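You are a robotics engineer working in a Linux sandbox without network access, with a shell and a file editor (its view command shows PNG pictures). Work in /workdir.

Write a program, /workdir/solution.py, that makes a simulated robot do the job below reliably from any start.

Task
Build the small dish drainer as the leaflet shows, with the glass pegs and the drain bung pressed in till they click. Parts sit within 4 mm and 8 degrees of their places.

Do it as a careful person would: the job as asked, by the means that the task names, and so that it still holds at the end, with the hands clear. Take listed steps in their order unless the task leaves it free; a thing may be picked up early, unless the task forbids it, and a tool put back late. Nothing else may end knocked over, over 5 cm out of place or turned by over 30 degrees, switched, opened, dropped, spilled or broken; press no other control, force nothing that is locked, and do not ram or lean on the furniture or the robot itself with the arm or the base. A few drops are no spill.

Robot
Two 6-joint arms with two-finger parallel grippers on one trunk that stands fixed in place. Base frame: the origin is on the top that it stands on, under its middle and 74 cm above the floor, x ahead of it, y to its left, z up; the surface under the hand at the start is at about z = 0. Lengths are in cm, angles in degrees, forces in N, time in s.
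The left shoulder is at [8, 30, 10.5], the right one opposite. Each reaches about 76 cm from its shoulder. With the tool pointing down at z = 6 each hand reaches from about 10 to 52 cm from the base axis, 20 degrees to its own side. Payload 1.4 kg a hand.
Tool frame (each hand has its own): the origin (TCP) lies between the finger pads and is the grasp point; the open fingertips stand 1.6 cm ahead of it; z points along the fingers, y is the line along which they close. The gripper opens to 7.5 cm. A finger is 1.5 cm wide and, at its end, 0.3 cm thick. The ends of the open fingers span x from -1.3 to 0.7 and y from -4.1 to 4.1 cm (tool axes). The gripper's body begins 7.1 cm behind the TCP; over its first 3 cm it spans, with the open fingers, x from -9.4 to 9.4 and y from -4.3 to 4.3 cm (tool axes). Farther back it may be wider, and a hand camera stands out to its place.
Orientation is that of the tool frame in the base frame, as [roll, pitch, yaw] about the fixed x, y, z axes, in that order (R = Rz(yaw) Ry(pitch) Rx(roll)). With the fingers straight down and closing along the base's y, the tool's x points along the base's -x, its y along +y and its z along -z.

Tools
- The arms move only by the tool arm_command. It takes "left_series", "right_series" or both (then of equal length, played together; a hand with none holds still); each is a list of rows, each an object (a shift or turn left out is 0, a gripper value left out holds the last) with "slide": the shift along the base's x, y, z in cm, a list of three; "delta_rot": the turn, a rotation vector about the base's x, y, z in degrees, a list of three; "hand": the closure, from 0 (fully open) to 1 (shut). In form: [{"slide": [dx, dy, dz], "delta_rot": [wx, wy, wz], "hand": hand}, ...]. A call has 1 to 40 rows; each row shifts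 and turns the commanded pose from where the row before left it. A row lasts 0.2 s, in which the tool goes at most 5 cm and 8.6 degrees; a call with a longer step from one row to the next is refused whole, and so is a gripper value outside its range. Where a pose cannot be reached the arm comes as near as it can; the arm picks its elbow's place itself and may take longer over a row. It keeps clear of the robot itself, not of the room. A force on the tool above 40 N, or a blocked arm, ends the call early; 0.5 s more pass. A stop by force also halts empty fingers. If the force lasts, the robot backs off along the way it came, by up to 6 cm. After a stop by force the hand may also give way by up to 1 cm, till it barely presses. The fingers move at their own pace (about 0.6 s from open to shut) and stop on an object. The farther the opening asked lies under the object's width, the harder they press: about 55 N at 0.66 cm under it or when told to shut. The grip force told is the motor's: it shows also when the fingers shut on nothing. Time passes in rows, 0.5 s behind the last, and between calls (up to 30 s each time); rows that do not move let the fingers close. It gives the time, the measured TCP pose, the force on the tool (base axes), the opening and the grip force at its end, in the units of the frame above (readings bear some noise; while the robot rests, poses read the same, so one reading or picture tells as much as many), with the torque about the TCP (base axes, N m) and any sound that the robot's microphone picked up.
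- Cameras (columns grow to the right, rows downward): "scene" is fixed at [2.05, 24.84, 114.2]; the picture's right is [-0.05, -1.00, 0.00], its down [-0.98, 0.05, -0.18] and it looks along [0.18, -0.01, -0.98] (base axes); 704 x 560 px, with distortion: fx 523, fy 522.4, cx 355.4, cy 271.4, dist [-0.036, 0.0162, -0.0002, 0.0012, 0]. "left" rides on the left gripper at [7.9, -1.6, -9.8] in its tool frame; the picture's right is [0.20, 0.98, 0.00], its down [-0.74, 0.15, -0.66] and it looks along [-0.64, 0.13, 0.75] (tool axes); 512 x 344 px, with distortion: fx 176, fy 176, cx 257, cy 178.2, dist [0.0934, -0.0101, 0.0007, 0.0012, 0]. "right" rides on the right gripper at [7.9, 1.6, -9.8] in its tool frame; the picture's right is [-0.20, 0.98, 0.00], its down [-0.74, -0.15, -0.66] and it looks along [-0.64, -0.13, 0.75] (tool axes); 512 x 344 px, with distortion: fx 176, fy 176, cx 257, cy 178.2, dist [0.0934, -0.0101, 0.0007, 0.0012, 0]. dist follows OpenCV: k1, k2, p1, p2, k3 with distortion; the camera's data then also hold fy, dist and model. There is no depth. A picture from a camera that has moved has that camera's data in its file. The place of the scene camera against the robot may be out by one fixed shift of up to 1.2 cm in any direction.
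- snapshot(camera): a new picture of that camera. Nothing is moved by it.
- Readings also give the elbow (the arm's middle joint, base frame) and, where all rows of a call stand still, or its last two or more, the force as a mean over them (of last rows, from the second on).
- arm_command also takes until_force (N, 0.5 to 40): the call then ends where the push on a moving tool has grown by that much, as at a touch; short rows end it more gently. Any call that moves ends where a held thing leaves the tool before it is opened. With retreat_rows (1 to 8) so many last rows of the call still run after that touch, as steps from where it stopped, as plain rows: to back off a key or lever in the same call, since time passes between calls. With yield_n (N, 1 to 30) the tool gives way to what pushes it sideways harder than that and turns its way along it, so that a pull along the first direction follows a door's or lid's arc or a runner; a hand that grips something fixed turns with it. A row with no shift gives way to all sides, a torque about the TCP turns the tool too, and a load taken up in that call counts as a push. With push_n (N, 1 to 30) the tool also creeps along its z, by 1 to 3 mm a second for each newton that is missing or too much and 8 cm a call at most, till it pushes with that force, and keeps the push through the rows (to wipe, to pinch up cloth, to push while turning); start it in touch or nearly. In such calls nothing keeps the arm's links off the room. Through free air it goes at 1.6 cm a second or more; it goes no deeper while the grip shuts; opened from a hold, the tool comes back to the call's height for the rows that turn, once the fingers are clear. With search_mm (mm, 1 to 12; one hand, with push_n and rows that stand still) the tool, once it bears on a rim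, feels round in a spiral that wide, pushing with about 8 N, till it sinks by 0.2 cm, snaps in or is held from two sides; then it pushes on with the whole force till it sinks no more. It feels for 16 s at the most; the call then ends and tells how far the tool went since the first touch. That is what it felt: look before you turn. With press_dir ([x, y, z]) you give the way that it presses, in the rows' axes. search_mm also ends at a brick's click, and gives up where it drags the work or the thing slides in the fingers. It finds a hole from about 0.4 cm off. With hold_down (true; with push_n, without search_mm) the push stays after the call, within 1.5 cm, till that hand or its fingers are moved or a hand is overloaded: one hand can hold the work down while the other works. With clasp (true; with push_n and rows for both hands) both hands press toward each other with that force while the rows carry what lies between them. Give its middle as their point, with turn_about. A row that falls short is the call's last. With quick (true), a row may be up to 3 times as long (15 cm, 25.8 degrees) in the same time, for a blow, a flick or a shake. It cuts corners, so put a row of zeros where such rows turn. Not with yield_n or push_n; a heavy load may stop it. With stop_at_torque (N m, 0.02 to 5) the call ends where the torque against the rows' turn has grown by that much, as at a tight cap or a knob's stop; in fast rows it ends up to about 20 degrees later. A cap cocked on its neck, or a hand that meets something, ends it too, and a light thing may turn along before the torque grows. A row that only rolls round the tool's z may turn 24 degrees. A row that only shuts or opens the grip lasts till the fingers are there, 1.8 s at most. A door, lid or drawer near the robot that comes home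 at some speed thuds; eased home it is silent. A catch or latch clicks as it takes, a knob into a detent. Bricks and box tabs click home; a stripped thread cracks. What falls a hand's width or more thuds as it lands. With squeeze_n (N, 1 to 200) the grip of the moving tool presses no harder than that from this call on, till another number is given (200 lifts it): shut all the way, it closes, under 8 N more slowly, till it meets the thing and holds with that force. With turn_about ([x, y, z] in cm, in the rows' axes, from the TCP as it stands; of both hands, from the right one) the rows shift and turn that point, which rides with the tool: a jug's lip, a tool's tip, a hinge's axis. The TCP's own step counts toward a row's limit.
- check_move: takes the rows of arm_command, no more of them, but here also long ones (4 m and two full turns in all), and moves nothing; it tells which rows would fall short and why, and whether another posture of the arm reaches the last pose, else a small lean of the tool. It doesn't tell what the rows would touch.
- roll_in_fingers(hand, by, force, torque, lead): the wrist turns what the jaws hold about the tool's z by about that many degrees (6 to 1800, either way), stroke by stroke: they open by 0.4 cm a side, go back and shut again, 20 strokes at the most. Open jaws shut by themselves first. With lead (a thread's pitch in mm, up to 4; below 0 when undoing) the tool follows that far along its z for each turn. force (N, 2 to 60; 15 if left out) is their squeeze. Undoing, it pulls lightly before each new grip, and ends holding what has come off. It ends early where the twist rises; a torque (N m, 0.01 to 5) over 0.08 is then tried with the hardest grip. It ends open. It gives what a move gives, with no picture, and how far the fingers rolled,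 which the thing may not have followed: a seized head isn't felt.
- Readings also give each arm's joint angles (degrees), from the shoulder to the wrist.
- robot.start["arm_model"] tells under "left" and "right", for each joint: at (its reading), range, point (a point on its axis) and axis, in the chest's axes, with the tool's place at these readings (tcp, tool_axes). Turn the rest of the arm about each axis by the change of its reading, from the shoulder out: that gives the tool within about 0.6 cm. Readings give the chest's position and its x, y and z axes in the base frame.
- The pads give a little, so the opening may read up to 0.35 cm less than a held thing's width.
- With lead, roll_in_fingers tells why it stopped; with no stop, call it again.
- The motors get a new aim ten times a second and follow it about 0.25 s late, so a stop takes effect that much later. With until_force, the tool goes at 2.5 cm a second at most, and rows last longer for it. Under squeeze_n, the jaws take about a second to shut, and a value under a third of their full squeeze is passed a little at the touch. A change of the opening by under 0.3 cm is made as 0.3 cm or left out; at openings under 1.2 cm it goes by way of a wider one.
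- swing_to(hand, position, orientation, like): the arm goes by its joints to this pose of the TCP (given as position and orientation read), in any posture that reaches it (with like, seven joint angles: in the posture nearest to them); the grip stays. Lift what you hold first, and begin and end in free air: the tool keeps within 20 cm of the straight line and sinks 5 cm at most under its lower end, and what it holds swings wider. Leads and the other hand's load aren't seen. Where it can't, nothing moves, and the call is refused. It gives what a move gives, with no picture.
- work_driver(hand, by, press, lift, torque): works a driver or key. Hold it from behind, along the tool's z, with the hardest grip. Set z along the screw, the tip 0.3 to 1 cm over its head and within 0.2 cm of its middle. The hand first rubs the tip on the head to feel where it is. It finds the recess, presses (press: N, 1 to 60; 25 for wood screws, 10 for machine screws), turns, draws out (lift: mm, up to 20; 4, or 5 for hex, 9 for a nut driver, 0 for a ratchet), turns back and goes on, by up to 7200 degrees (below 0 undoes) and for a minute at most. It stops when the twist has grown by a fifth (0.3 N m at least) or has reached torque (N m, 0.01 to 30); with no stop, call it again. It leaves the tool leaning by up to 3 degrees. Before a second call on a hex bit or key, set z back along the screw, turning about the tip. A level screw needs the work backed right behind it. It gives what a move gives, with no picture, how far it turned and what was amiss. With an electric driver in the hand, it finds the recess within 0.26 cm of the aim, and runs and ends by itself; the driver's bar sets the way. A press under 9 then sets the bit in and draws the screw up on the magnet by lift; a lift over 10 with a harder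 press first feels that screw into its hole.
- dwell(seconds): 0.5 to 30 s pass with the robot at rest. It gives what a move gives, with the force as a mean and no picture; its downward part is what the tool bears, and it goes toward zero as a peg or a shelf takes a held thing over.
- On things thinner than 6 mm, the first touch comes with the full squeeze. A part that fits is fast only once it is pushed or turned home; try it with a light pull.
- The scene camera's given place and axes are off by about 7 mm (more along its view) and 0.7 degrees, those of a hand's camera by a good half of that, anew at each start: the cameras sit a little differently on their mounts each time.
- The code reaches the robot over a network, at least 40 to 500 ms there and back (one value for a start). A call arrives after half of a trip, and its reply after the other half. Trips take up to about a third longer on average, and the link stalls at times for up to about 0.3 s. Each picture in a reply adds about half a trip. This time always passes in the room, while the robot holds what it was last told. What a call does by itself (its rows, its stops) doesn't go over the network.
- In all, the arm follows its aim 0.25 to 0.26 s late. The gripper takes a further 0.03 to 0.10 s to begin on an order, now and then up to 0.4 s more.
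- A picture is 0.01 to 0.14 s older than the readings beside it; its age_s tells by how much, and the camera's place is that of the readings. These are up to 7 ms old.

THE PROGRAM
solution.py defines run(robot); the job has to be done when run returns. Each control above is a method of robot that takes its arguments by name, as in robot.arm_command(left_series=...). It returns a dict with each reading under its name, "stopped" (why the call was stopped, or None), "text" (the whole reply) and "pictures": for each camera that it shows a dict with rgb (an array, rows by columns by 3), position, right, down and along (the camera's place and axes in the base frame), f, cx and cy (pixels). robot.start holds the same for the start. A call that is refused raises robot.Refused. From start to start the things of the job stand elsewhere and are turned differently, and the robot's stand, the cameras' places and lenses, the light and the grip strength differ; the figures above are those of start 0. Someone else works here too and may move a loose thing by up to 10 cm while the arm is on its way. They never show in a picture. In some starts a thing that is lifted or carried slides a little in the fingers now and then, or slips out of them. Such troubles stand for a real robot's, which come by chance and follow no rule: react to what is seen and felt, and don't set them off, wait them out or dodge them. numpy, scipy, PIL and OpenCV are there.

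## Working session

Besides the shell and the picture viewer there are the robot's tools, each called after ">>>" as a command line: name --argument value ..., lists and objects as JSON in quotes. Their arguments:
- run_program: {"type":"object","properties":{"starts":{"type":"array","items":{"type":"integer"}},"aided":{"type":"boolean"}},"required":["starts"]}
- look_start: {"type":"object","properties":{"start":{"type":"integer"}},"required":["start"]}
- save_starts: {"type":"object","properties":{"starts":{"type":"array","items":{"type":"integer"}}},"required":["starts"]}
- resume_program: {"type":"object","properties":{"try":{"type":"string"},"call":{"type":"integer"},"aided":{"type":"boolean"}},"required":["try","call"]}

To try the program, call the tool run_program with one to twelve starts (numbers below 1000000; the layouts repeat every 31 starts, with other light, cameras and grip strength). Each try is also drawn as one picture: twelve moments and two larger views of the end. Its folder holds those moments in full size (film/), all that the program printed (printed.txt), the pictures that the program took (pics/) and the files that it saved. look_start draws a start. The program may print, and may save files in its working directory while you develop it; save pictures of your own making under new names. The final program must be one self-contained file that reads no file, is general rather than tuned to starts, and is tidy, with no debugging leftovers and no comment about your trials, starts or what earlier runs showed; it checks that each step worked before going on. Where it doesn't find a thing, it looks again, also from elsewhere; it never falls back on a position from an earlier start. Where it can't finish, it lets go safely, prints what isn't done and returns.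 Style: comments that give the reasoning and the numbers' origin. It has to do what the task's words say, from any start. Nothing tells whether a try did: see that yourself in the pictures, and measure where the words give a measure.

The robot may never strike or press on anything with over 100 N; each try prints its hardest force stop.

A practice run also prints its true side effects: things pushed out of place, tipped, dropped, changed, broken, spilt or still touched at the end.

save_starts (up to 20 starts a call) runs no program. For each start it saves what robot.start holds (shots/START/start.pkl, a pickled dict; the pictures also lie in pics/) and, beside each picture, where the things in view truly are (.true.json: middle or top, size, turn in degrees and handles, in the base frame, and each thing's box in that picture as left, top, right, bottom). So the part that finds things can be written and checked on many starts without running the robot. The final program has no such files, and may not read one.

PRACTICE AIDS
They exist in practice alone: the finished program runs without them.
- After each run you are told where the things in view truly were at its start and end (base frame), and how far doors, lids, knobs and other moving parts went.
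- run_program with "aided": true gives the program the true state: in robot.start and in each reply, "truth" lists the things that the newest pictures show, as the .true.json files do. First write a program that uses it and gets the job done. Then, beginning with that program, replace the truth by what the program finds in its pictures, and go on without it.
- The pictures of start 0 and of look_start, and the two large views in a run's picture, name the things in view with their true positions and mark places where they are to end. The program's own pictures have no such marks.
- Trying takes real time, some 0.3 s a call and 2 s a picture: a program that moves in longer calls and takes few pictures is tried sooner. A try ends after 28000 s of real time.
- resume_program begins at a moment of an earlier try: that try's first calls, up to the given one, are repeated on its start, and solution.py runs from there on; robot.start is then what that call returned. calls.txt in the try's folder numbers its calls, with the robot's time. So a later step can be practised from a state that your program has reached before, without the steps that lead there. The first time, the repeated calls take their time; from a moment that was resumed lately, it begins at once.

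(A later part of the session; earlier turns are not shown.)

```bash
cd /workdir && cat src/7_plan.py
```

```text
# ---------------------------------------------------------------------------------------------
# How each kind of part is taken and seated
# ---------------------------------------------------------------------------------------------

def hand_bulk(opening):
    """Points about 1 cm apart over the fingers and the underside of the body and camera."""
    points = list(sheet(9.6, 4.3, -7.1, 1.2))
    for z in np.linspace(1.6, -6.6, 10):
        far = np.interp(-z, (-1.6, -0.8, 3.5, 6.6), (-1.0, -1.2, -5.1, -9.0))
        thick = np.interp(-z, (-1.6, 1.4, 5.3), (0.3, 0.8, 2.5))
        points += itertools.product(np.linspace(0.6, far, 3 + int(-far)),
                                    np.outer((-1, 1), (opening / 2, opening / 2 + thick)).flat, [z])
    return np.array(points)


def grips(height, yaws, leans, slides=(0,), pad=(0, 0, 0)):
    """Tool poses in a part's frame, each with its cost. The tool's point `pad` comes to lie at
    `height`, slid toward the camera's side, and the tool leans about it. A push on a leaning tool
    drives the part sideways, so the cost grows with the square of the lean."""
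    return sorted((((lean / 14) ** 2 + (lean > 0) / 5 + abs(slide - slides[0]),
                    pose(height * Z) @ facing(yaw) @ pose(slide * X, lean * Y) @ pose(-np.array(pad)))
                   for yaw, lean, slide in itertools.product(yaws, leans, slides)),
                  key=lambda grip: grip[0])


class Handling:
    """`width` between the pads, `opening` on the way in and out, and the `lift` that frees the part
    from where it stands. Over its seat it meets the rim at height `entry` and is guided from
    `inside` down; `press` (N) sends it home, and it is not home if it looks more than `proud` high.
    A `stiff` part can be rubbed over the rim till it drops in."""

    def __init__(self, grips, width, opening, lift, entry, inside, press, proud,
                 stiff=False, clicks=False):
        self.grips, self.width, self.opening, self.lift = grips, width, opening, lift
        self.entry, self.inside, self.press, self.proud = entry, inside, press, proud
        self.stiff, self.clicks = stiff, clicks


ROUND = range(0, 360, 20)
LEANS = (0, -6, -12, -18, -25, -32, -40, -50, 10, 20)     # below 0 is outward, which eases the wrist
HANDLING = {
    rail_kind: Handling(grips(0.45, (0, 180), (0, 10, -10, 20, -20), (0, 2, -2, 4, -4), 1.6 * Z),
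                        2.2, 3.4, 2.5, 1.5, 0.8, 8, 0.35, stiff=True),
    # A hoop held by its bar would roll; its bent shoulder lies flat between the pads.
    hoop_kind: Handling(grips(8.66, (0, 180), LEANS, [4.06], (-0.55, 0, -0.55)),
                        0.5, 2.2, 3.2, 1.65, 0.85, 10, 0.7),
    cup_kind: Handling(grips(6.2, (90, 270), LEANS, (0, 1.5, -1.5)),
                       5.6, 7.3, 2.0, 1.15, 0.6, 10, 0.45, stiff=True),
    divider_kind: Handling(grips(8.7, (0, 180), LEANS, pad=0.5 * Z),
                           0.4, 2.6, 2.4, 8.15, 6.5, 10, 0.45),
    peg_kind: Handling(grips(9.0, ROUND, LEANS, pad=0.4 * Z),
                       1.4, 3.2, 1.8, 1.3, 0.85, 28, 0.15, clicks=True),
    # Opened less wide than the bung's flange, the fingertips cannot get down beside it.
    bung_kind: Handling(grips(1.55, ROUND, (0, -10, 10, -20), pad=1.6 * Z),
                        1.4, 2.4, 2.0, 0.8, 0.55, 28, 0.15, clicks=True)}
TALLEST = 12.5              # of the things that share the table


class Aim:
    """Where a seat may lie beside its pictured place (tray axes). The picture is mostly good to
    0.15 cm, a part finds its way in from about 0.13 cm, and each miss makes its spot less likely."""
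    SPOTS = sheet(0.8, 0.8, 0, 0.04)

    def __init__(self):
        self.odds, self.drift = (1 + (norm(self.SPOTS, axis=1) / 0.15) ** 2) ** -2, np.zeros(3)

    def missed(self, offset, stop=None):
        """The divider also tells what stopped it: the cup's rim (x) or the ribs inside (y)."""
        self.drift += 0.3 * (offset - self.drift - self.best) * (1, 1, 0)
        x, y, _ = np.exp(-((self.SPOTS - offset) / 0.13) ** 2).T
        self.odds *= {None: 1 - 0.7 * x * y, 'rim': 1 - 0.55 * x - 0.25 * x ** 0.4 * y,
                      'ribs': (0.2 + x ** 0.3) * (1 - 0.75 * y ** 1.5)}[stop]

    @property
    def best(self):
        """The likeliest spot, less the arm's drift so far."""
        return self.SPOTS[self.odds.argmax()] - self.drift


def clearance(scene, points, ignore):
    others = [thing for thing in scene.placed() if thing not in ignore]
    return min(distance(thing, points).min() for thing in others)


def plan(scene, arms, part, seat, failed):
    """The arm, the grip and the part's final pose that suit both the taking and the seating.
    Grips that have `failed` on this part count against themselves."""
    how = HANDLING[part.kind]
    bulk = hand_bulk(how.opening)
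    goals = [seat @ flat(0, 0, yaw) for yaw in range(0, 360, max(20, part.kind.repeat))]
    strange, known = scene.strange_ground(), {}

    def strain(arm, place, grip, rise):
        """What speaks against holding the part so at `place` and `rise` above it."""
        T = place @ grip
        key = arm, rise, (T.round(3) + 0).tobytes()
        if key not in known:
            known[key] = np.inf
            points = carry(T, bulk)
            room = min(clearance(scene, points + up * Z, [part]) for up in (0, 2))
            if room > 0.1:
                q, miss = arm.chain.solve(T)
                tilt = arm.chain.solve(shifted(T, rise * Z), q, inv(grip)[:3, 3])[1]
                if miss < 0.05 and tilt < 1.2:
                    i, j, _ = (points[points[:, 2] < TALLEST] - scene.GROUND[0, 0]).round().astype(int).T
                    known[key] = (8 * max(0, 1 - room) + 0.15 * strange[i, j].sum()
                                  + (q[5] / 90) ** 4 + 6 * tilt)
        return known[key]

    best = (np.inf,)
    for extra, arm in arms:
        for cost, grip in how.grips:
            if extra + cost < best[0]:
                cost += (extra + 0.7 * sum(old is grip for old in failed)
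                         + strain(arm, part.pose, grip, how.lift))
                for goal in goals:
                    if cost < best[0]:
                        total = cost + strain(arm, goal, grip, how.entry + 0.5)
                        if total < best[0]:
                            best = total, arm, grip, goal
    if best[0] == np.inf:
        raise Trouble(f'no grip on the {part.kind.name} can be reached')
    return best[1:]
```

```bash
cd /workdir && sed -n 1,330p src/8_job.py
```

```text
# ---------------------------------------------------------------------------------------------
# The job
# ---------------------------------------------------------------------------------------------

OVER_ALL = TALLEST + 1.5
FINGERTIP = np.array([0, 0, 1.65])

# Tool places (tray frame) and headings from which the cameras see the tray and the kit.
TRAY_VIEWS = {'left': [(0, -4, 18, 0), (-8, -2, 13, -70), (8, -3, 13, 80), (0, 8, 14, 0)],
              'right': [(16, -3, 19, 75), (12, -9, 17, 0), (16, 8, 17, 135), (4, -4, 17, 75)]}
KIT_VIEWS = [(-20, -6, 20, 70), (-16, 6, 19, 10), (16, 4, 19, -25), (30, -2, 19, -50), (21, -12, 21, -75)]


class Job:
    def __init__(self, robot):
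        self.scene, self.arms = Scene(), [Arm(robot, 'left'), Arm(robot, 'right')]
        self.arm, self.seated, self.abandoned = self.arms[0], [], []
        add = self.scene.add
        add(mast_kind, None, flat(0, 0))
        for arm in self.arms:
            add(shoulder_kind, None, flat(*arm.shoulder[:2]))
        self.tray = add(tray_kind)
        self.rails = [add(rail_kind), add(rail_kind)]
        stand = add(hoop_stand_kind)
        self.hoops = [add(hoop_kind, stand, flat(x, 0, 90, 0.4)) for x in HOLES]
        self.cup = add(cup_kind)
        stand = add(peg_stand_kind)
        self.pegs = [add(peg_kind, stand, seat) for seat in PEG_SEATS]
        self.divider = add(divider_kind, add(divider_stand_kind), flat(0, 0, 0, 0.4))
        self.bung = add(bung_kind)

    # ----- moving about

    @property
    def pivot(self):
        """The lowest point that travels with the hand, in the tool frame."""
        return self.arm.load.local[:3, 3] if self.arm.load else FINGERTIP

    def travel(self, goal, height=OVER_ALL):
        arm = self.arm
        reply = arm.follow(arm.route(arm.chain.solve(goal, pivot=self.pivot)[0], height, self.pivot), rest=3)
        if reply['stopped']:
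            raise Trouble(f"the arm was stopped on its way ({reply['stopped']})")

    def rise(self, height, **options):
        """Straight up till the lowest point is that high."""
        arm = self.arm
        return arm.follow(arm.climb(arm.q, height, self.pivot), **options)

    def hover(self, goal):
        """Look down on where the tool is to go, from over all things and a little behind."""
        rise = OVER_ALL - carry(goal, self.pivot)[2]
        self.travel(shifted(goal, rise * (Z + 0.25 * unit(goal[:3, 0] * (1, 1, 0)))))
        return self.arm.look()

    def look_from(self, x, y, z, heading):
        place = carry(self.tray.pose, (x, y, z))
        self.travel(shifted(facing(yaw_of(self.tray.pose) + 90 + heading), place), min(z - 2, OVER_ALL))
        return self.arm.look()

    def look_at(self, point):
        way = (point - self.arm.shoulder) * (1, 1, 0)
        place = self.arm.shoulder * (1, 1, 0) + unit(way) * np.clip(norm(way) - 5, 16, 42)
        view = self.hover(shifted(facing(np.arctan2(way[1], way[0]) / RAD), place + 6 * Z))
        self.scene.note_table(view)
        return view

    def park(self):
        """Fold the arm away to its own side, well over the table."""
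        side = np.sign(self.arm.shoulder[1])
        self.travel(shifted(facing(50 * side, 20 * pose(turn=50 * side * Z)[:3, :3] @ -Y),
                            self.arm.shoulder * (1, 1, 0) + (15, 18 * side, 21)), 17)

    def use(self, arm):
        if arm is not self.arm:
            self.park()
            self.arm = arm

    # ----- finding things

    def calibrate(self, views, places):
        """Correct the working arm's figures from views of the tray; more views are appended."""
        arm, tray = self.arm, self.tray
        first = arm is self.arms[0]
        calibration = Calibration(arm, tray.pose, not first)

        def add(view):
            fit = calibration.add_tray(view, self.scene.outline(view, tray, self.groundwork))
            if first:
                tray.local = calibration.tray
            return fit.share

        for place in places:
            views.append(self.look_from(*place))
            if len(calibration.sightings) < 3:
                calibration.add_fingers(views[-1])
            add(views[-1])
        shares = [add(view) for view in views]
        say('cal', arm.side, np.array(shares), calibration.x[:6], calibration.x[12:])  #D
        if len(calibration.sightings) < 3:
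            raise Trouble(f'the {arm.side} camera could not make out the base')
        arm.table = table_colour(views)
        for view in views:
            self.scene.note_table(view)

    def survey(self):
        left, right = self.arms
        self.arm = right
        self.park()
        self.arm, tray = left, self.tray
        views = [left.look()]
        self.travel(shifted(facing(0), (21, 24, 19)))
        views.append(left.look())
        left.table = table_colour(views)
        tray.local = next(candidates(views, tray_kind.patches, 180, np.array([28, 22, 0]), 25, []))
        if yaw_of(tray.local) > 0:
            tray.local = tray.local @ flat(0, 0, 180)
        self.calibrate(views, TRAY_VIEWS['left'] + KIT_VIEWS)
        tray.missing = False
        for thing in self.scene.things:
            if thing.local is None:
                found = self.scene.find(views, thing, tray.pose[:3, 3], 50)
                say(thing.kind.name, found and (thing.pose[:2, 3], round(yaw_of(thing.pose))), end='; ')  #D
        say()  #D

    def search(self, thing):
        """Look for a thing round its last place, and then over the whole table."""
        say(' SEARCH', thing.kind.name)  #D
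        TAG[0] = f'search {thing.kind.name}'  #D
        views, middle = [], self.tray.pose[:3, 3]
        stands = thing.kind not in (hoop_kind, divider_kind, peg_kind)
        if thing.local is not None:
            centre = thing.pose[:3, 3]
            for aside in (0 * X, 9 * Y, -9 * Y, -9 * X, 7 * X):
                views.append(self.look_at(centre + aside))
                if stands and self.scene.find(views, thing, centre, 13):
                    return
            if thing.kind in HANDLING and self.find_fallen(views, thing):
                return
        for x, y in ((0, -30), (0, -42), (-14, -32), (12, -32), (17, -15), (17, 15), (0, 32)) * stands:
            views.append(self.look_at(middle + (x, y, 0)))
            if self.scene.find(views[-3:], thing, middle + (x, y, 0), 22):
                return
        raise Lost(f'the {thing.kind.name} was not found')

    def find_fallen(self, views, part):
        """A part that fell may be back in its stand, in its seat, or anywhere near."""
        last, found = part.local, []
        for parent, local in (self.origin, (self.tray, self.seat)):
            if parent:
                part.parent, part.local = parent, local
                share = self.scene.pin(views, part, spread((0.3, 0.3, 0.5), (3, 3, 3 * (part.kind.repeat > 1))))
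                say(' pin', parent.kind.name, '%.2f' % share, motion(inv(local) @ part.local))  #D
                found.append((share, parent, part.local))
        share, part.parent, part.local = max(found, key=lambda entry: entry[0])
        part.missing = share < 0.5
        if part.missing:
            part.parent, part.local = None, last
        return not part.missing

    @property
    def groundwork(self):
        return [self.tray] + [rail for rail in self.rails if rail.parent is self.tray]

    def sight(self, view, thing, shift, turn, members=None):
        """Take a loose thing's place from this picture, which is what counts for a hand this near."""
        fit = self.scene.fit(view, thing, shift, turn, members)
        if fit.share < SURE and shift > 0.3:
            if self.scene.find([view], thing, thing.pose[:3, 3], 11, max(GOOD, fit.share + 0.1)):
                say(' REFOUND from %.2f' % fit.share, end='')  #D
                raise Missing(thing)
        say(' v%d %s %.2f %d' % (view.n, thing.kind.name, fit.share, fit.count), fit.step, end='')  #D
        if fit.share < GOOD:
            raise Missing(thing)
        thing.local = fit.level
        return fit.seen

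    def sight_tray(self, view, part, slack=1):
        """Near the cup little else shows, so for the divider the cup counts as part of the tray."""
        members = self.groundwork + [self.cup] * (part is self.divider)
        return self.sight(view, self.tray, 0.2 * slack, 0.5 * slack, members)

    def sight_site(self, view, part, slack=1):
        """The tray's pose as the parts that form this part's seat show it; they have some play."""
        tray = self.sight_tray(view, part, slack)
        site = {hoop_kind: self.rails, divider_kind: [self.cup]}.get(part.kind)
        if site:
            fit = Fit(view, self.scene.outline(view, self.tray, site), inv(view.camera) @ tray,
                      spread((0.1, 0.1, 0.03), (0.05, 0.05, 0.7), inv(self.tray.pose) @ site[0].pose))
            say(' site %.2f %d' % (fit.share, fit.count), fit.step, end='')  #D
            if fit.share > GOOD:
                return view.camera @ fit.pose
        return tray

    def sight_held(self, view, part):
        """The part's pose in the hand. One picture tells little about depth, so the part counts as
        unmoved unless a slide (downward, with a turn between the pads) fits clearly better."""
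        if part.kind is hoop_kind:      # seen edge-on, and its chrome mirrors what lies behind it
            return part.local
        tool, rows, eye = inv(part.local), self.scene.outline(view, part), inv(view.arm.mount)
        firm = spread(0.05, (0.3, 0.3, 0.3 * (part.kind.repeat > 1) + 0.01), tool)
        loose = firm + spread(0, 4 * Y, tool) + spread(0.7 * Z, 0)
        fits = [Fit(view, rows, eye @ hold, firm) for hold in self.holds]
        fits.append(Fit(view, rows, eye @ self.holds[0], loose))
        best = np.argmax([fit.share for fit in fits] - np.r_[0, [0.02] * (len(fits) - 2), 0.1])
        say(' held', *['%.2f' % f.share for f in fits], fits[0].count, fits[0].step, fits[-1].step, end='')  #D
        if fits[best].share < 0.5:
            return part.local
        if best == len(self.holds):
            say(' SLID', end='')  #D
            self.holds[1:] = [view.arm.mount @ fits[best].pose]
            best = -1
        part.local = self.holds[best]
        return view.arm.mount @ fits[best].pose

    # ----- taking and seating

    def choose(self, part, seat):
        """Settle on the arm, the grip and the way round in which the part goes in."""
        while True:
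            arms = sorted((3 * (arm is not self.arm) + 3 * (arm.table is None), k)
                          for k, arm in enumerate(self.arms))
            arm, grip, goal = plan(self.scene, [(cost, self.arms[k]) for cost, k in arms],
                                   part, self.tray.pose @ seat, self.failed)
            self.use(arm)
            if arm.table is not None:
                return grip, inv(self.tray.pose) @ goal
            self.calibrate([], TRAY_VIEWS[arm.side])

    def take(self, part, grip):
        arm, how, root = self.arm, HANDLING[part.kind], part.root
        aim = inv(root.pose) @ part.pose @ grip
        TAG[0] = f'hover {part.kind.name}'  #D
        self.sight(self.hover(root.pose @ aim), root, 0.5, 3)
        arm.grip(how.opening)
        above = (part.kind.top + 1 - carry(grip, FINGERTIP)[2]) * Z
        self.travel(shifted(root.pose @ aim, above + Z))
        TAG[0] = f'near {part.kind.name}'  #D
        for _ in range(3):
            before = root.pose @ aim
            goal = self.sight(arm.look(), root, 0.25, 1.5) @ aim
            arm.land(shifted(goal, above), [FINGERTIP], 0.15, tries=3)
            if norm((goal - before)[:3, 3]) < 0.4:
                break
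        if arm.miss(goal, [FINGERTIP]) > 0.45:
            raise Trouble(f'the fingers could not be brought over the {part.kind.name}')
        if arm.move(goal, step=0.5, until_force=14)['stopped']:
            raise Trouble('the fingers met something on their way down')
        arm.grip(0)
        if abs(arm.opening + 0.1 - how.width) > 0.3:
            raise Trouble(f'the fingers shut to {arm.opening} cm on the {part.kind.name}')
        TAG[0] = f'shut {part.kind.name}'  #D
        view = arm.look()
        say()  #D
        seen = self.sight(view, root, 0.15, 1)
        part.parent, part.local = arm, inv(arm.pose) @ seen @ inv(root.pose) @ part.pose
        say(' raw', motion(part.local @ grip), end='')  #D
        if part.kind is hoop_kind:
            # The pads set its plane; only the place within that plane comes from the picture.
            x, _, z, _, pitch, _ = motion(part.local @ grip)
            part.local = pose((x, 0, z), pitch * Y) @ inv(grip)
        arm.load, arm.width, self.holds = part, arm.opening, [part.local]
        say(' shut', arm.opening, motion(part.local @ grip), 'axis', arm.pose[:3, 2], 'x', arm.pose[:3, 0], arm.q)  #D

    @property
    def feet(self):
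        part = self.arm.load
        return carry(part.local, part.kind.feet)

    def gauge(self, part, seat):
        """The tool pose at which the held part is in its seat, from a new picture of both."""
        view = self.arm.look()
        place, local = self.sight_site(view, part) @ seat, self.sight_held(view, part)
        say(' off', motion(inv(place) @ self.arm.pose @ local))  #D
        return place @ inv(local)

    def offset(self, goal):
        """How far the held part is from its seat (tray axes): sideways at its middle, and upward
        at its highest foot."""
        away = (carry(self.arm.pose, self.feet) - carry(goal, self.feet)) @ self.tray.pose[:3, :3]
        return np.r_[away[:, :2].mean(0), away[:, 2].max()]

    def land(self, goal, offset, play=0.11, tries=3):
        self.arm.land(shifted(goal, self.tray.pose[:3, :3] @ offset), self.feet, play, tries)

    def lift(self, by):
        self.arm.move(shifted(self.arm.pose, by * Z), self.pivot, step=0.5)

    def sink(self, by):
        """Down at 6 mm a second, till the part touches."""
        self.arm.move(shifted(self.arm.pose, -by * Z), self.pivot, step=0.125, until_force=4)

    def feel(self, part, goal):
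        """Stand the part on the rim beside its seat, which tells how far it has slid in the
        fingers. A hoop that has sagged is also pushed level on its two feet."""
        arm, how = self.arm, HANDLING[part.kind]
        height = max(self.offset(goal)[2], how.entry) + 1.2
        self.lift(height - self.offset(goal)[2])
        self.land(goal, (0.6, 0, height - 0.4), 0.2, 2)
        self.sink(height - how.inside)
        arm.push(10 if part.kind is hoop_kind else 3)
        slid = self.offset(goal)[2] - how.entry
        say(' NOTE feel %.2f' % slid, motion(inv(goal @ part.local) @ arm.pose @ part.local), arm.force)  #D
        if abs(slid) > 0.2:
            slide = inv(arm.pose) @ shifted(arm.pose, -slid * Z)
            part.local, goal = slide @ part.local, goal @ inv(slide)
            self.holds = [part.local]
        return goal

    def insert(self, part, seat):
        """Get the part into the mouth of its seat. The arm lands with about as much scatter as
        the seats have play, so it dips gently, and after a miss tries the next likeliest spot."""
        arm, how, aim = self.arm, HANDLING[part.kind], Aim()
        TAG[0] = f'over {part.kind.name}'  #D
        self.sight_site(self.hover(self.tray.pose @ seat @ inv(part.local)), part, 3)
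        say()  #D
        self.travel(shifted(self.tray.pose @ seat, (how.entry + 2.5) * Z) @ inv(part.local))
        TAG[0] = f'align {part.kind.name}'  #D
        gap = 1.6       # the first dip starts high, in case the part has slid down unseen
        self.land(self.gauge(part, seat), (how.entry + gap) * Z, 0.3, 1)
        for attempt in range(20):
            if attempt % 2 == 0:
                goal = self.gauge(part, seat)
            self.land(goal, (how.entry + gap) * Z + aim.best)
            arm.clicked, gap = False, 0.5
            self.sink(self.offset(goal)[2] - how.inside + 0.45)
            offset = self.offset(goal)
            say(' PECK', aim.best[:2], np.r_[offset, turn_of(inv(goal @ part.local) @ arm.pose @ part.local)], arm.force, arm.opening)  #D
```

```bash
cd /workdir && sed -n 331,700p src/8_job.py; cat src/dev.py build.sh
```

```text
            if offset[2] <= how.inside or how.clicks and arm.clicked:
                return goal
            if offset[2] < how.entry + 0.3:
                stop = 'rim' if offset[2] > how.entry - 0.3 else 'ribs'
                aim.missed(offset, stop if part is self.divider else None)
            if offset[2] > how.entry + 0.3 or attempt % 6 == 3:
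                goal = self.feel(part, goal)
            elif how.stiff and attempt % 2:
                arm.push(8, search_mm=4)
                say(' RUB', motion(inv(goal @ part.local) @ arm.pose @ part.local))  #D
                if self.offset(goal)[2] <= how.inside:
                    goal = self.gauge(part, seat)       # rubbing can turn it between the pads
                    if self.offset(goal)[2] <= how.inside:
                        return goal
            self.lift(how.entry + 1.1 - self.offset(goal)[2])
        raise Trouble(f'the {part.kind.name} did not go into its seat')

    def press(self, part, goal):
        """Push a part home that has entered its seat, and take the load off again."""
        arm, how = self.arm, HANDLING[part.kind]

        def home():
            return arm.clicked if how.clicks else self.offset(goal)[2] < 0.25

        VERBOSE[0] = True  #D
        if self.offset(goal)[2] > 0:
            arm.move(shifted(goal, -0.2 * Z), self.pivot, step=0.25, until_force=5)
        say(' DOWN', motion(inv(goal @ part.local) @ arm.pose @ part.local))  #D
        for force in (how.press, how.press + 2):
            if not home():
                arm.push(force)
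                arm.push(1)
        VERBOSE[0] = False  #D
        return home()

    def release(self, part, parent, local):
        part.parent, part.local, self.arm.load = parent, local, None
        self.arm.grip(HANDLING[part.kind].opening)
        self.rise(part.pose[2, 3] + part.kind.top + 1.5, step=1)

    def proudness(self, part, local):
        return carry(local, part.kind.feet)[:, 2].max() - self.seat[2, 3]

    def inspect(self, part, seat, limit):
        """Whether a part that was let go stands in its seat, no higher than `limit`. Seen from
        aside, a part that stands proud shows it; a doubt is settled from the other side."""
        T, fits = self.arm.pose, []
        TAG[0] = f'placed {part.kind.name}'  #D
        for side in np.array([1, -1]) * np.sign(T[:3, 1] @ self.tray.pose[:3, 0]):
            aside = (7 * side * T[:3, 1] - 3 * T[:3, 0]) * (1, 1, 0)
            self.travel(shifted(T, aside + (OVER_ALL - carry(T, FINGERTIP)[2]) * Z))
            view = self.arm.look()
            fit = Fit(view, self.scene.outline(view, part),
                      inv(view.camera) @ self.sight_tray(view, part, 2) @ seat,
                      spread((0.12, 0.12, 0.45), (1, 1.5, 0.7 * (part.kind.repeat > 1))))
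            fit.local = seat @ inv(fit.guess) @ fit.pose
            height = self.proudness(part, fit.local)
            say(' placed %.2f %d' % (fit.share, fit.count), fit.step, 'height %.2f' % height)  #D
            if fit.share > 0.5 and height < limit:
                return True
            fits.append(fit)
        fit = max(fits, key=lambda fit: fit.share)
        if fit.share <= 0.5:
            part.parent, part.local = None, part.pose
            raise Missing(part, 'did not stay in its seat')
        part.local = fit.local
        return False

    def attempt(self, part, seat):
        """One go at a part, from wherever it is; True once it is home."""
        how = HANDLING[part.kind]
        for thing in (self.tray, part.root):
            if thing.missing:
                self.search(thing)
        standing = part.parent is self.tray
        if standing and not how.clicks and self.proudness(part, part.local) < how.proud:
            return True
        if not self.arm.load:
            grip, self.seat = self.choose(part, seat)
            if not standing:
                self.origin = part.parent, part.local
            self.failed.append(grip)
            self.take(part, grip)
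            self.failed.pop()
            if not (standing and how.clicks):
                self.lift(how.entry + 1 if standing else how.lift)
        seat = self.seat
        goal = self.gauge(part, seat) if standing and how.clicks else self.insert(part, seat)
        # A hard push needs a nearly upright tool; otherwise the part is taken anew in its seat.
        upright = self.arm.pose[2, 2] < -np.cos(22 * RAD)
        felt = (upright or not how.clicks) and self.press(part, goal)
        self.release(part, self.tray, seat)
        if how.clicks and not felt:
            self.inspect(part, seat, -np.inf)
            return False
        return self.inspect(part, seat, np.inf if how.clicks else how.proud)

    def install(self, part, seat):
        """Bring a part home, starting over from whatever state a trouble leaves."""
        self.origin, self.seat, self.failed = (part.parent, part.local), seat, []
        for arm in self.arms:
            arm.clicked = False
        for attempt in range(7):
            try:
                say('==', part.kind.name, attempt, CALLS[0])  #D
                if self.attempt(part, seat):
                    self.seated.append(part)
                    return
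                say('NOTE not home')  #D
            except Lost as trouble:
                say('\nTROUBLE', trouble)  #D
                print(f'Giving up: {trouble}.')
                break
            except Trouble as trouble:
                say('\nTROUBLE', trouble)  #D
                VERBOSE[0] = False  #D
                print(f'Starting over: {trouble}.')
                self.withdraw()
        self.abandoned.append(part)
        self.set_down()

    def set_down(self):
        """Take a part that will not go in back to where it came from."""
        part, (parent, local) = self.arm.load, self.origin
        if part:
            place = local if parent is None else parent.pose @ local
            self.travel(shifted(place, 4 * Z) @ inv(part.local))
            self.sink(4.3)
            self.release(part, parent, local)

    def withdraw(self):
        """Out of harm's way, with whatever is held."""
        try:
            if not self.arm.load:
                self.arm.grip(self.arm.opening + 1.2)
            self.rise(OVER_ALL, step=1)
        except Trouble as trouble:
            print(f'Trouble: {trouble}.')

    def build(self):
        self.survey()

        def pick(parts, way):
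            """The part not yet seated that stands farthest in this direction."""
            return max((part for part in parts if part not in self.seated + self.abandoned),
                       key=lambda part: -99 if part.root.local is None else part.pose[:3, 3] @ way)

        for y in (9, 0):
            self.install(pick(self.rails, Y), flat(-4.5, y, 0, FLOOR))
        if not self.abandoned:
            for x in HOLES:
                self.install(pick(self.hoops, X), flat(x - 4.5, 4.5, 90, FLOOR))
        self.install(self.cup, flat(*FRAME[:2], 0, FLOOR))
        if self.cup in self.seated:
            self.install(self.divider, flat(*FRAME[:2], 0, FLOOR + 0.4))
        for x, y, _ in SOCKETS:
            self.install(pick(self.pegs, -X), flat(x, y, 0, FLOOR))
        self.install(self.bung, flat(*RING[:2], 0, FLOOR))


def run(robot):
    robot = Counted(robot)  #D
    job = Job(robot)
    try:
        job.build()
        job.park()
    except Trouble as trouble:
        print(f'Giving up: {trouble}.')
    finally:  #D
        save_log(robot)  #D
    left = [thing.kind.name for thing in job.scene.things
            if thing.kind in HANDLING and thing not in job.seated]
    print(f"Not done: {', '.join(left)}." if left else 'All parts are in their seats.')

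# ---- development hooks (not part of the final program)
import pickle, os
np.set_printoptions(precision=2, suppress=True, linewidth=200)
_say = open('say.txt', 'w')
def say(*a, **k): print(*a, **k, file=_say, flush=True)
LOG = []
TAG = ['']
TRUTH = [None]
_view_init = View.__init__
def _logged_view(self, picture, arm):
    _view_init(self, picture, arm)
    self.n = len(LOG)
    LOG.append(dict(pic=dict(picture, rgb=picture['rgb'][:250].copy()) if 0 else picture, side=arm.side, q=self.q, opening=arm.opening, tag=TAG[0], offsets=arm.chain.offsets.copy(),
                    stand=arm.chain.stand.copy(), mount=arm.mount.copy(), fits=[], truth=TRUTH[0], call=CALLS[0]))
View.__init__ = _logged_view
_fit_init = Fit.__init__
def _logged_fit(self, view, outline, guess, doubt):
    _fit_init(self, view, outline, guess, doubt)
    if hasattr(view, 'n'): LOG[view.n]['fits'].append(dict(rows=outline, guess=guess, doubt=doubt, pose=self.pose, share=self.share, count=self.count))
Fit.__init__ = _logged_fit
_send = Arm.send
def _logged_send(self, rows, **o):
    r = _send(self, rows, **o)
    extra = [l for l in r['text'].split('\n') if not l.startswith(('left_', 'right_', 'chest', 't:', 'left joints', 'right joints'))]
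    T = self.pose
    extra += [f'{k}={v}' for k, v in r.items() if not k.startswith(('left', 'right', 'chest')) and not k.startswith('the left tool went') and k not in ('t', 'text', 'stopped', 'pictures', 'truth')]
    if VERBOSE[0] or extra or r['stopped']:
        say(' >%d t%.0f %s p' % (CALLS[0], r['t'], self.side[0]), T[:3, 3], 'z', T[:3, 2], 'F', self.force, 'op', self.opening, o or '', (r['stopped'] or '').split(';')[0], [e for e in extra if not e.startswith('stopped')] or '')
    return r
Arm.send = _logged_send
VERBOSE = [False]
CALLS = [0]
class Counted:
    def __init__(s, r): s.r = r; s.start = r.start; s.Refused = r.Refused; s.truth = {}
    def __getattr__(s, k):
        f = getattr(s.r, k)
        def g(**a):
            CALLS[0] += 1
            r = f(**a)
            if k == 'snapshot': TRUTH[0] = r.get('truth')
            return r
        return g
def save_log(robot):
    pickle.dump(dict(start={k: v for k, v in robot.start.items()}, log=LOG), open('log.pkl', 'wb'))
#!/bin/bash
# build.sh [extra dev files...]: concatenates the sources into solution.py
cd /workdir; cat src/[1-9]_*.py "$@" > solution.py; python3 -m py_compile solution.py && wc -l solution.py
```

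```bash
cd /workdir; cat sub.py dv.py t.sh sayv.sh dig.py part.sh tplan.py; ls runs
```

```text
def sub(f,a,b,n=1):
    import glob
    f=glob.glob(f'/workdir/src/{f}_*.py')[0] if isinstance(f,int) else f
    s=open(f).read(); assert a in s,(f,a); assert n==0 or s.count(a)==n,(f,a,s.count(a)); open(f,'w').write(s.replace(a,b))
def between(f,a,b,new):
    import glob
    f=glob.glob(f'/workdir/src/{f}_*.py')[0] if isinstance(f,int) else f
    s=open(f).read(); i=s.index(a); j=s.index(b,i+1) if b else len(s); open(f,'w').write(s[:i]+new+s[j:])
# offline helpers on top of the program's own classes
import pickle,glob,sys
import numpy as np,cv2
np.set_printoptions(precision=2,suppress=True,linewidth=200)
for f in sorted(glob.glob('/workdir/src/[1-9]_*.py')): exec(compile(open(f).read(),f,'exec'))
from mont import mont
def draw(view,items,s=3,crop=True,size=460,gamma=.7,rgb=None):
    im=(255*((view.rgb if rgb is None else rgb)[:,:,::-1].clip(0,255)/255.)**gamma).astype(np.uint8);U=[]
    for o,T in items:
        at,n,seen,J=view.trace(getattr(o,'rows',o),T);U.append(at[seen])
    A=np.vstack(U+[np.zeros((0,2))])
    if crop is True and len(A):
        lo=A.min(0)-8;hi=A.max(0)+8;c=(lo+hi)/2;s=size/max(hi-lo);W=H=size
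    elif crop and crop is not True:
        c=np.array(crop[:2]);s=size/crop[2];W=H=size
    else: c=np.array([256,125]);W,H=int(512*s),int(250*s)
    M=np.array([[s,0,W/2-c[0]*s],[0,s,H/2-c[1]*s]]);im=cv2.warpAffine(im,M,(W,H),flags=cv2.INTER_CUBIC)
    for u,col in zip(U,[(0,0,255),(0,255,255),(255,0,255),(255,255,0)]*9):
        for p in u@M[:,:2].T+M[:,2]: cv2.circle(im,(int(p[0]*16),int(p[1]*16)),13,col,-1,cv2.LINE_AA,4)
    return im
def label(im,t): cv2.putText(im,str(t),(4,16),0,.55,(0,255,255),1,cv2.LINE_AA);return im
def page(ims,cols=4,name='m'): mont(ims,f'/workdir/v/{name}.png',cols,1,False,1)
class Fake:
    def __init__(s,start): s.start=start
def load(run,calibrated=False):
    d=pickle.load(open(f'/workdir/runs/{run}/log.pkl','rb'));r=Fake(d['start']);arms={s:Arm(r,s) for s in('left','right')}
    def view(i,cal=calibrated):
        e=d['log'][i];a=arms[e['side']];a.q=e['q'];a.opening=e['opening']
        if cal: a.chain.offsets=e['offsets'];a.chain.stand=e['stand'];a.mount=e['mount']
        v=View(e['pic'],a);v.e=e;v.raw=e['pic']['rgb'];return v
    return r,arms,view,d['log']
def truth(s):
    import json
    o={}
    for f in glob.glob(f'/workdir/shots/{s%31}/pics/*.true.json'):
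        for t in json.load(open(f))['things']:
            if t['centre'] not in [u['centre'] for u in o.get(t['name'],[])]: o.setdefault(t['name'],[]).append(t)
    return o
def fits(run,ids,crop=None,size=460,cols=4,which=None,gamma=.7,bare=False):
    r,arms,view,L=load(run,True);o=[]
    for i in ids:
        v=view(i);F=v.e['fits'];F=F if which is None else [F[k] for k in which if -len(F)<=k<len(F)]
        o.append(label(draw(v,[] if bare else [(f['rows'],f['pose']) for f in F],size/512,crop or False,size,gamma,v.raw),f"{i} {v.e['tag']}"))
    page(o,cols)
def shapefit(obs,make,p0,sd,iters=6,quiet=False):
    """obs: list of (view, T_cam_from_obj guess, doubt 6x6, keep(rows)->mask or None); make(p)->rows. Per-view pose + shared shape."""
    p0=np.array(p0,float);p=p0.copy();sd=np.array(sd,float);n=len(p);xs=[np.zeros(6) for _ in obs]
    for it in range(iters):
        reach=4 if it<2 else 3 if it<4 else 2
        rows=make(p);D=[]
        for k in range(n):
            q=p.copy();q[k]+=1e-4;D.append(make(q))
        N=n+6*len(obs);H=np.zeros((N,N));g=np.zeros(N);H[:n,:n]=np.diag(sd**-2.);g[:n]=-(p-p0)/sd**2;sh=[]
        for i,(v,G,C,keep) in enumerate(obs):
            T=G@pose(*xs[i].reshape(2,3));at,nr,seen,J=v.trace(rows,T)
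            if keep is not None: seen&=keep(rows)
            Jp=np.stack([((v.trace(d,T)[0]-at)*nr).sum(1)/1e-4 if len(d)==len(rows) else 0*at[:,0] for d in D],1)[seen]
            steps,st=v.contrast(at[seen],nr[seen],rows[seen,KIND],reach)
            l,m,r=st[:,:-2],st[:,1:-1],st[:,2:];pk=(m>l)&(m>=r)&(m>.5);me=pk*np.sqrt(np.maximum(m,0))*np.exp(-(steps[1:-1]/reach)**2)
            k=np.arange(len(m)),me.argmax(1);l,m,r=l[k],m[k],r[k];off=steps[1:-1][k[1]]+(r-l)/np.maximum(8*m-4*(l+r),1e-6)
            w=pk[k]*np.clip(m/2,0,1)/(1+(3*off/reach)**2)/.5
            A=np.zeros((len(off),N));A[:,:n]=Jp;sl=slice(n+6*i,n+6*i+6);A[:,sl]=J[seen];Ci=inv(C+1e-9*np.eye(6))
            H+=A.T*w@A;g+=A.T@(w*off);H[sl,sl]+=Ci;g[sl]-=Ci@xs[i];sh.append(np.mean((w>.3)&(abs(off)<1)))
        d=np.linalg.solve(H,g);p+=d[:n]
        for i in range(len(obs)):xs[i]=xs[i]+d[n+6*i:n+6*i+6]
    if not quiet:
        with np.printoptions(precision=3): print('p',p,'\nsd',np.sqrt(np.diag(inv(H))[:n]))
        print('share',np.array(sh))
    return p,[G@pose(*x.reshape(2,3)) for (v,G,C,k),x in zip(obs,xs)]
def rect(e,c,half,kind,wall,corner,n,radius=0):
    for s in(-1,1):
        a,b=half
        e.add(c+np.c_[np.linspace(corner-a,a-corner,n[0]),np.full(n[0],s*b),np.zeros(n[0])],-s*X,kind,face=wall*s*Y,radius=radius)
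        e.add(c+np.c_[np.full(n[1],s*a),np.linspace(corner-b,b-corner,n[1]),np.zeros(n[1])],s*Y,kind,face=wall*s*X,radius=radius)
def seg(e,a,b,n,kind,**m):
    a,b=np.array(a,float),np.array(b,float);e.add(a+(np.arange(n)[:,None]+.5)/n*(b-a),unit(b-a),kind,**m)
def named(P,f): return lambda p:f(type('G',(),dict(zip(P,p))))
def run_fit(obs,P,SD,f,iters=8):
    mk=named(P,f);p,Ts=shapefit(obs,mk,list(P.values()),[SD.get(k,.3) for k in P],iters)
    print(' '.join('%s %.2f'%(k,x) for k,x in zip(P,p)));return mk(p),Ts
#!/bin/bash
# runs stdin as a dev script with dv loaded
cd /workdir; rm -f v/m.png; (echo "from dv import *"; cat) > t_.py; python3 t_.py
#!/bin/bash
# compact view of a run's say.txt
sed 's/\[ */[/g; s/ *\]/]/g; s/  */ /g; s/\([[ -]\)0\./\1./g; s/-\.\([] ]\)/0\1/g; s/; the commanded pose now lies.*//' /workdir/runs/$1/say.txt
#!/usr/bin/env python3
import sys,re,subprocess,glob
for run in sum((sorted(glob.glob('/workdir/runs/'+a+('*' if '_' not in a else ''))) for a in sys.argv[1:]),[]):
    run=run.split('/')[-1]
    t=subprocess.run(['/workdir/sayv.sh',run],capture_output=True,text=True).stdout
    line=[]
    for blk in t.split('== ')[1:]:
        name=blk.split('\n')[0].split();ev=[]
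        v=re.search(r' v(\d+) ',blk)
        for m in re.finditer(r'SLID|RUB|pin [a-z ]+ \S+|SEARCH \w+|REFOUND|TROUBLE [^\n]*|left the tool|placed (\S+) (\d+) (\[[^\]]*\])|NOTE [^\n]*|cal \w+',blk):
            s=m.group(0)
            if s.startswith('placed'):
                z=float(m.group(3).strip('[]').split()[2].replace('-.','-0.') if m.group(3).strip('[]').split()[2]!='.' else 0)
                if float(m.group(1))>=.6 and z<.3: continue
                s='placed %s/%s z%.2f'%(m.group(1),m.group(2),z)
            ev.append({'SLID':'S','RUB':'~'}.get(s,'<'+s.replace('TROUBLE ','!').replace('NOTE ','')[:70]+'>'))
        n=blk.count('PECK')
        line.append(name[0][0]+str(n)+(''.join(ev)+('@c%s/v%s'%(name[2],v.group(1) if v else '') if n>6 or any(len(e)>1 or e=='S' for e in ev) else '')))
    print('#',run,' '.join(line))
#!/bin/bash
# part.sh RUN KIND [from] [to]: compact log of these blocks
./sayv.sh $1 | awk -v k="$2" -v a="${3:-1}" -v b="${4:-99}" '/^== /{on=0; if($2==k){n++; on=(n>=a&&n<=b)}} on' | sed -E "s/stopped in row.*asked//; s/ L[0-9.]+//g; s/ x \[[^]]*\]//; s/ raw \[[^]]*\]//; s/, 'press_dir': \[0, 0, -1\]//" | grep -v "^ >.*until_force': 4} *$" | cut -c1-${W:-230}
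from dv import *
import time
def setup(s):
    st=pickle.load(open(f'shots/{s}/start.pkl','rb'));job=Job(Fake(st));T=truth(s);job.scene.bare[:]=True
    P=lambda t,d=0:flat(*t['centre'][:2],t['yaw']+d)
    job.tray.local=P(T['drainer base'][0])
    for r,t in zip(job.rails,T.get('drainer rail',[])): r.local=P(t)
    if 'plate hoop' in T:
        h=min(T['plate hoop'],key=lambda t:t['centre'][0]);job.hoops[0].parent.local=P(h)@flat(10.2,0)
    if 'cutlery cup' in T: job.cup.local=P(T['cutlery cup'][0])
    if 'cup divider' in T: job.divider.parent.local=P(T['cup divider'][0])
    if len(T.get('glass peg',[]))==4: job.pegs[0].parent.local=flat(*np.mean([t['centre'][:2] for t in T['glass peg']],0),T['glass peg'][0]['yaw'])
    if 'drain bung' in T: job.bung.local=P(T['drain bung'][0])
    return job
if __name__=='__main__':
  for s in eval(sys.argv[1]):
    job=setup(s);o=[];t0=time.time();job.arms[0].table=0
    job.use=lambda arm:setattr(job,'arm',arm)
    job.calibrate=lambda *a:setattr(job.arm,'table',0)
    job.survey=lambda:0
    def install(part,seat):
        if part.root.local is None: o.append('?');job.seated.append(part);return
        try:
            grip,goal=job.choose(part,seat)[:2];A=part.pose@grip
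            q=job.arm.chain.solve(A)[0]
            o.append('%s%s%d'%(part.kind.name[0],'R' if job.arm.side=='right' else '',round(np.degrees(np.arccos(-A[2,2].clip(-1,1))))))
        except Trouble: o.append(part.kind.name+' FAIL');goal=seat
        part.parent,part.local=job.tray,goal;job.seated.append(part)
    job.install=install;job.build()
    print(s,' '.join(o),'%.0fs'%(time.time()-t0),flush=True)
002_start1
004_start0
005_start1
006_start1
007_start1
008_start1
009_start0
009_start1
009_start12
009_start16
009_start17
009_start19
009_start20
009_start23
009_start26
009_start5
010_start1
011_start1
012_start1
012_start4
013_start1
014_start1
015_start1
015_start5
016_start0
016_start1
016_start12
016_start16
016_start2
016_start26
016_start3
016_start30
016_start4
016_start6
016_start7
016_start8
017_start0
017_start12
017_start2
017_start3
017_start30
017_start7
018_start2
019_start0
019_start2
019_start26
019_start7
020_start0
020_start12
020_start15
020_start16
020_start20
020_start26
020_start3
020_start30
020_start4
020_start5
020_start8
020_start9
021_start1
021_start11
021_start12
021_start14
021_start16
021_start17
021_start20
021_start21
021_start22
021_start5
021_start8
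021_start9
022_start22
```

```bash
cd /workdir && cat ex7.py ex8.py; ls runs/022* ; cat runs/022*/say.txt 2>/dev/null | head -60
```

```text
class Ex(Job):
    def build(self):
        self.survey()
        def pick(parts, way):
            return max((part for part in parts if part not in self.seated),
                       key=lambda part: -99 if part.root.local is None else part.pose[:3, 3] @ way)
        for y in (9, 0):
            self.install(pick(self.rails, Y), flat(-4.5, y, 0, FLOOR))
        for x in HOLES[:4]:
            self.install(pick(self.hoops, X), flat(x - 4.5, 4.5, 90, FLOOR))
Job = Ex

def run(robot):
    job=Job(robot);arm=job.arm
    job.travel(shifted(facing(0),(28,15,16)))
    def check(T,show=False):
        q,miss=arm.chain.solve(T)
        if miss>.05: return '.'
        path=arm.route(q,14,FINGERTIP);path=path[::-1][::3][::-1]
        P=[arm.told.forward(x) for x in [arm.q,*path]]
        rows=[{'slide':list(b[:3,3]-a[:3,3]),'delta_rot':list(turn_of(b[:3,:3]@a[:3,:3].T))} for a,b in zip(P,P[1:])]
        r=robot.check_move(left_series=rows)
        if show: say(len(rows),{k:v for k,v in r.items() if k!='pictures'})
        t=r['text']
        return 'B' if 'body' in t else 'J' if 'short' in t and 'joint' in t else 'o'
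    check(shifted(facing(-30),(30,20,5)),True)
    check(shifted(facing(-30,20*pose(turn=-30*Z)[:3,:3]@-Y),(21,22,5)),True)
    for z in (4.5,11):
      for yaw in (0,90):
        say('z',z,'yaw',yaw)
        for lean in (0,10,20,30):
            R=pose(turn=-30*Z)[:3,:3]
            say(lean,''.join(check(shifted(facing(-30+yaw,lean*R@-Y),np.r_[8,30,z]+r*R@X)) for r in range(10,26,2)))
    say('mast')
    for side in (0,12):
      for lean in (0,-15,-30):
        o=''
        for yaw in range(0,360,20):
            T=shifted(facing(yaw),(5.7,6,1.55))@pose(turn=lean*Y)
            s=np.sign(T[:3,1]@(5.7,6,0))
            o+=check(T@pose(turn=s*side*X)@pose(-1.6*Z))
        say(side,lean,o)
calls.txt
film
film.png
pics
printed.txt
say.txt
solution.py
4 {'stopped': None, 'text': 'every row is in reach', 'every row is in reach': ''}
4 {'stopped': None, 'text': "left hand would fall short: row 4 (row 4: the arm would meet the robot's body; short by 4.6 cm and 0.0 degrees; no clear posture reaches the last pose from here; it does with the tool turned by [7.0, 13.0, 0.0] degrees about the base axes)", 'left hand would fall short': "row 4 (row 4: the arm would meet the robot's body; short by 4.6 cm and 0.0 degrees; no clear posture reaches the last pose from here; it does with the tool turned by [7.0, 13.0, 0.0] degrees about the base axes)"}
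z 4.5 yaw 0
0 BBoooooo
10 BBBBoooo
20 BBBBBooo
30 BBBBBooo
z 4.5 yaw 90
0 Booooooo
10 BBoooooo
20 BBoooooo
30 BBoooooo
z 11 yaw 0
0 oooooooo
10 oooooooo
20 BBoooooo
30 BBBBoooo
z 11 yaw 90
0 .ooooooo
10 oooooooo
20 Booooooo
30 BBoooooo
mast
0 0 BB......BBBBBBBBBB
0 -15 BB......BBBoBBBBBB
0 -30 B........BooooBBBB
12 0 oo......BBBBBBBBBB
12 -15 BB......BBBoBBBBBB
12 -30 B........ooooooBBB
```

```bash
cd /workdir && for r in runs/01[5-9]* runs/02*; do n=$(basename $r); ./sayv.sh $n 2>/dev/null | awk -v n=$n '/^== /{k=$2" "$3; c=0} {c++} /left the tool|slipped out|SLID/{s=$0; gsub(/ L[0-9.]+/,"",s); if (s ~ /SLID/) s="SLID"; print n, k, "line", c, substr(s,1,170)}'; done | awk '{key=$1" "$2" "$3; if(key!=last) print; last=key}'
```

```text
015_start1 hoop 0 line 11 SLID
015_start1 bung 0 line 6 SLID
015_start1 bung 3 line 6 SLID
015_start5 hoop 0 line 12 SLID
015_start5 hoop 1 line 9 SLID
015_start5 hoop 0 line 11 SLID
015_start5 hoop 1 line 2 SLID
015_start5 hoop 0 line 11 SLID
015_start5 peg 0 line 5 SLID
016_start0 hoop 0 line 4 SLID
016_start12 hoop 0 line 12 SLID
016_start12 peg 0 line 5 SLID
016_start12 peg 1 line 4 SLID
016_start16 hoop 0 line 11 SLID
016_start2 hoop 0 line 11 SLID
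016_start26 hoop 0 line 17 SLID
016_start26 peg 0 line 15 SLID
016_start26 peg 2 line 9 SLID
016_start30 rail 0 line 21 SLID
016_start30 hoop 0 line 4  >123 t300 l p [32.66 64.95 13.13] z [-.08 .36 -.93] F [-.6 .1 .1] op .0 stopped in row 9 (left hand): the held thing left the tool 
016_start4 rail 0 line 7  >40 t106 l p [40.27 35.01 5.23] z [0 -.01 -1.] F [-1.8 .5 1.] op .0 stopped in row 8 (left hand): the held thing left the tool 
016_start6 hoop 0 line 4 SLID
016_start7 hoop 0 line 11 SLID
016_start8 hoop 0 line 6 SLID
017_start12 rail 0 line 8  >185 t378 l p [28.38 36.36 5.69] z [-.01 .01 -1.] F [-.6 -1.2 .8] op .0 stopped in row 6 (left hand): the held thing left the tool 
017_start2 rail 0 line 35 SLID
017_start2 hoop 0 line 32 SLID
017_start30 cup 0 line 14 SLID
017_start30 divider 1 line 16  >958 t2183 l p [32.75 17.54 18.44] z [-.01 -.33 -.95] F [2.7 -.6 1.7] op .0 stopped in row 8 (left hand): the held thing left the tool 
017_start7 hoop 0 line 35 SLID
020_start0 peg 0 line 5 SLID
020_start12 cup 1 line 6 SLID
020_start12 peg 0 line 5 SLID
020_start15 peg 0 line 5 SLID
020_start26 cup 0 line 16 SLID
020_start3 peg 0 line 5 SLID
020_start30 rail 0 line 5 SLID
020_start4 peg 0 line 21 SLID
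021_start1 divider 0 line 5 SLID
021_start11 cup 1 line 28 SLID
021_start11 bung 0 line 5 SLID
021_start14 cup 0 line 5 SLID
021_start16 rail 0 line 6 SLID
021_start17 rail 0 line 27 SLID
021_start21 bung 0 line 29 SLID
021_start21 bung 5 line 4 SLID
021_start22 cup 0 line 5 TROUBLE the cup slipped out of the fingers
021_start5 divider 0 line 62 SLID
021_start5 divider 1 line 35 SLID
021_start8 rail 0 line 5 TROUBLE the rail slipped out of the fingers
```

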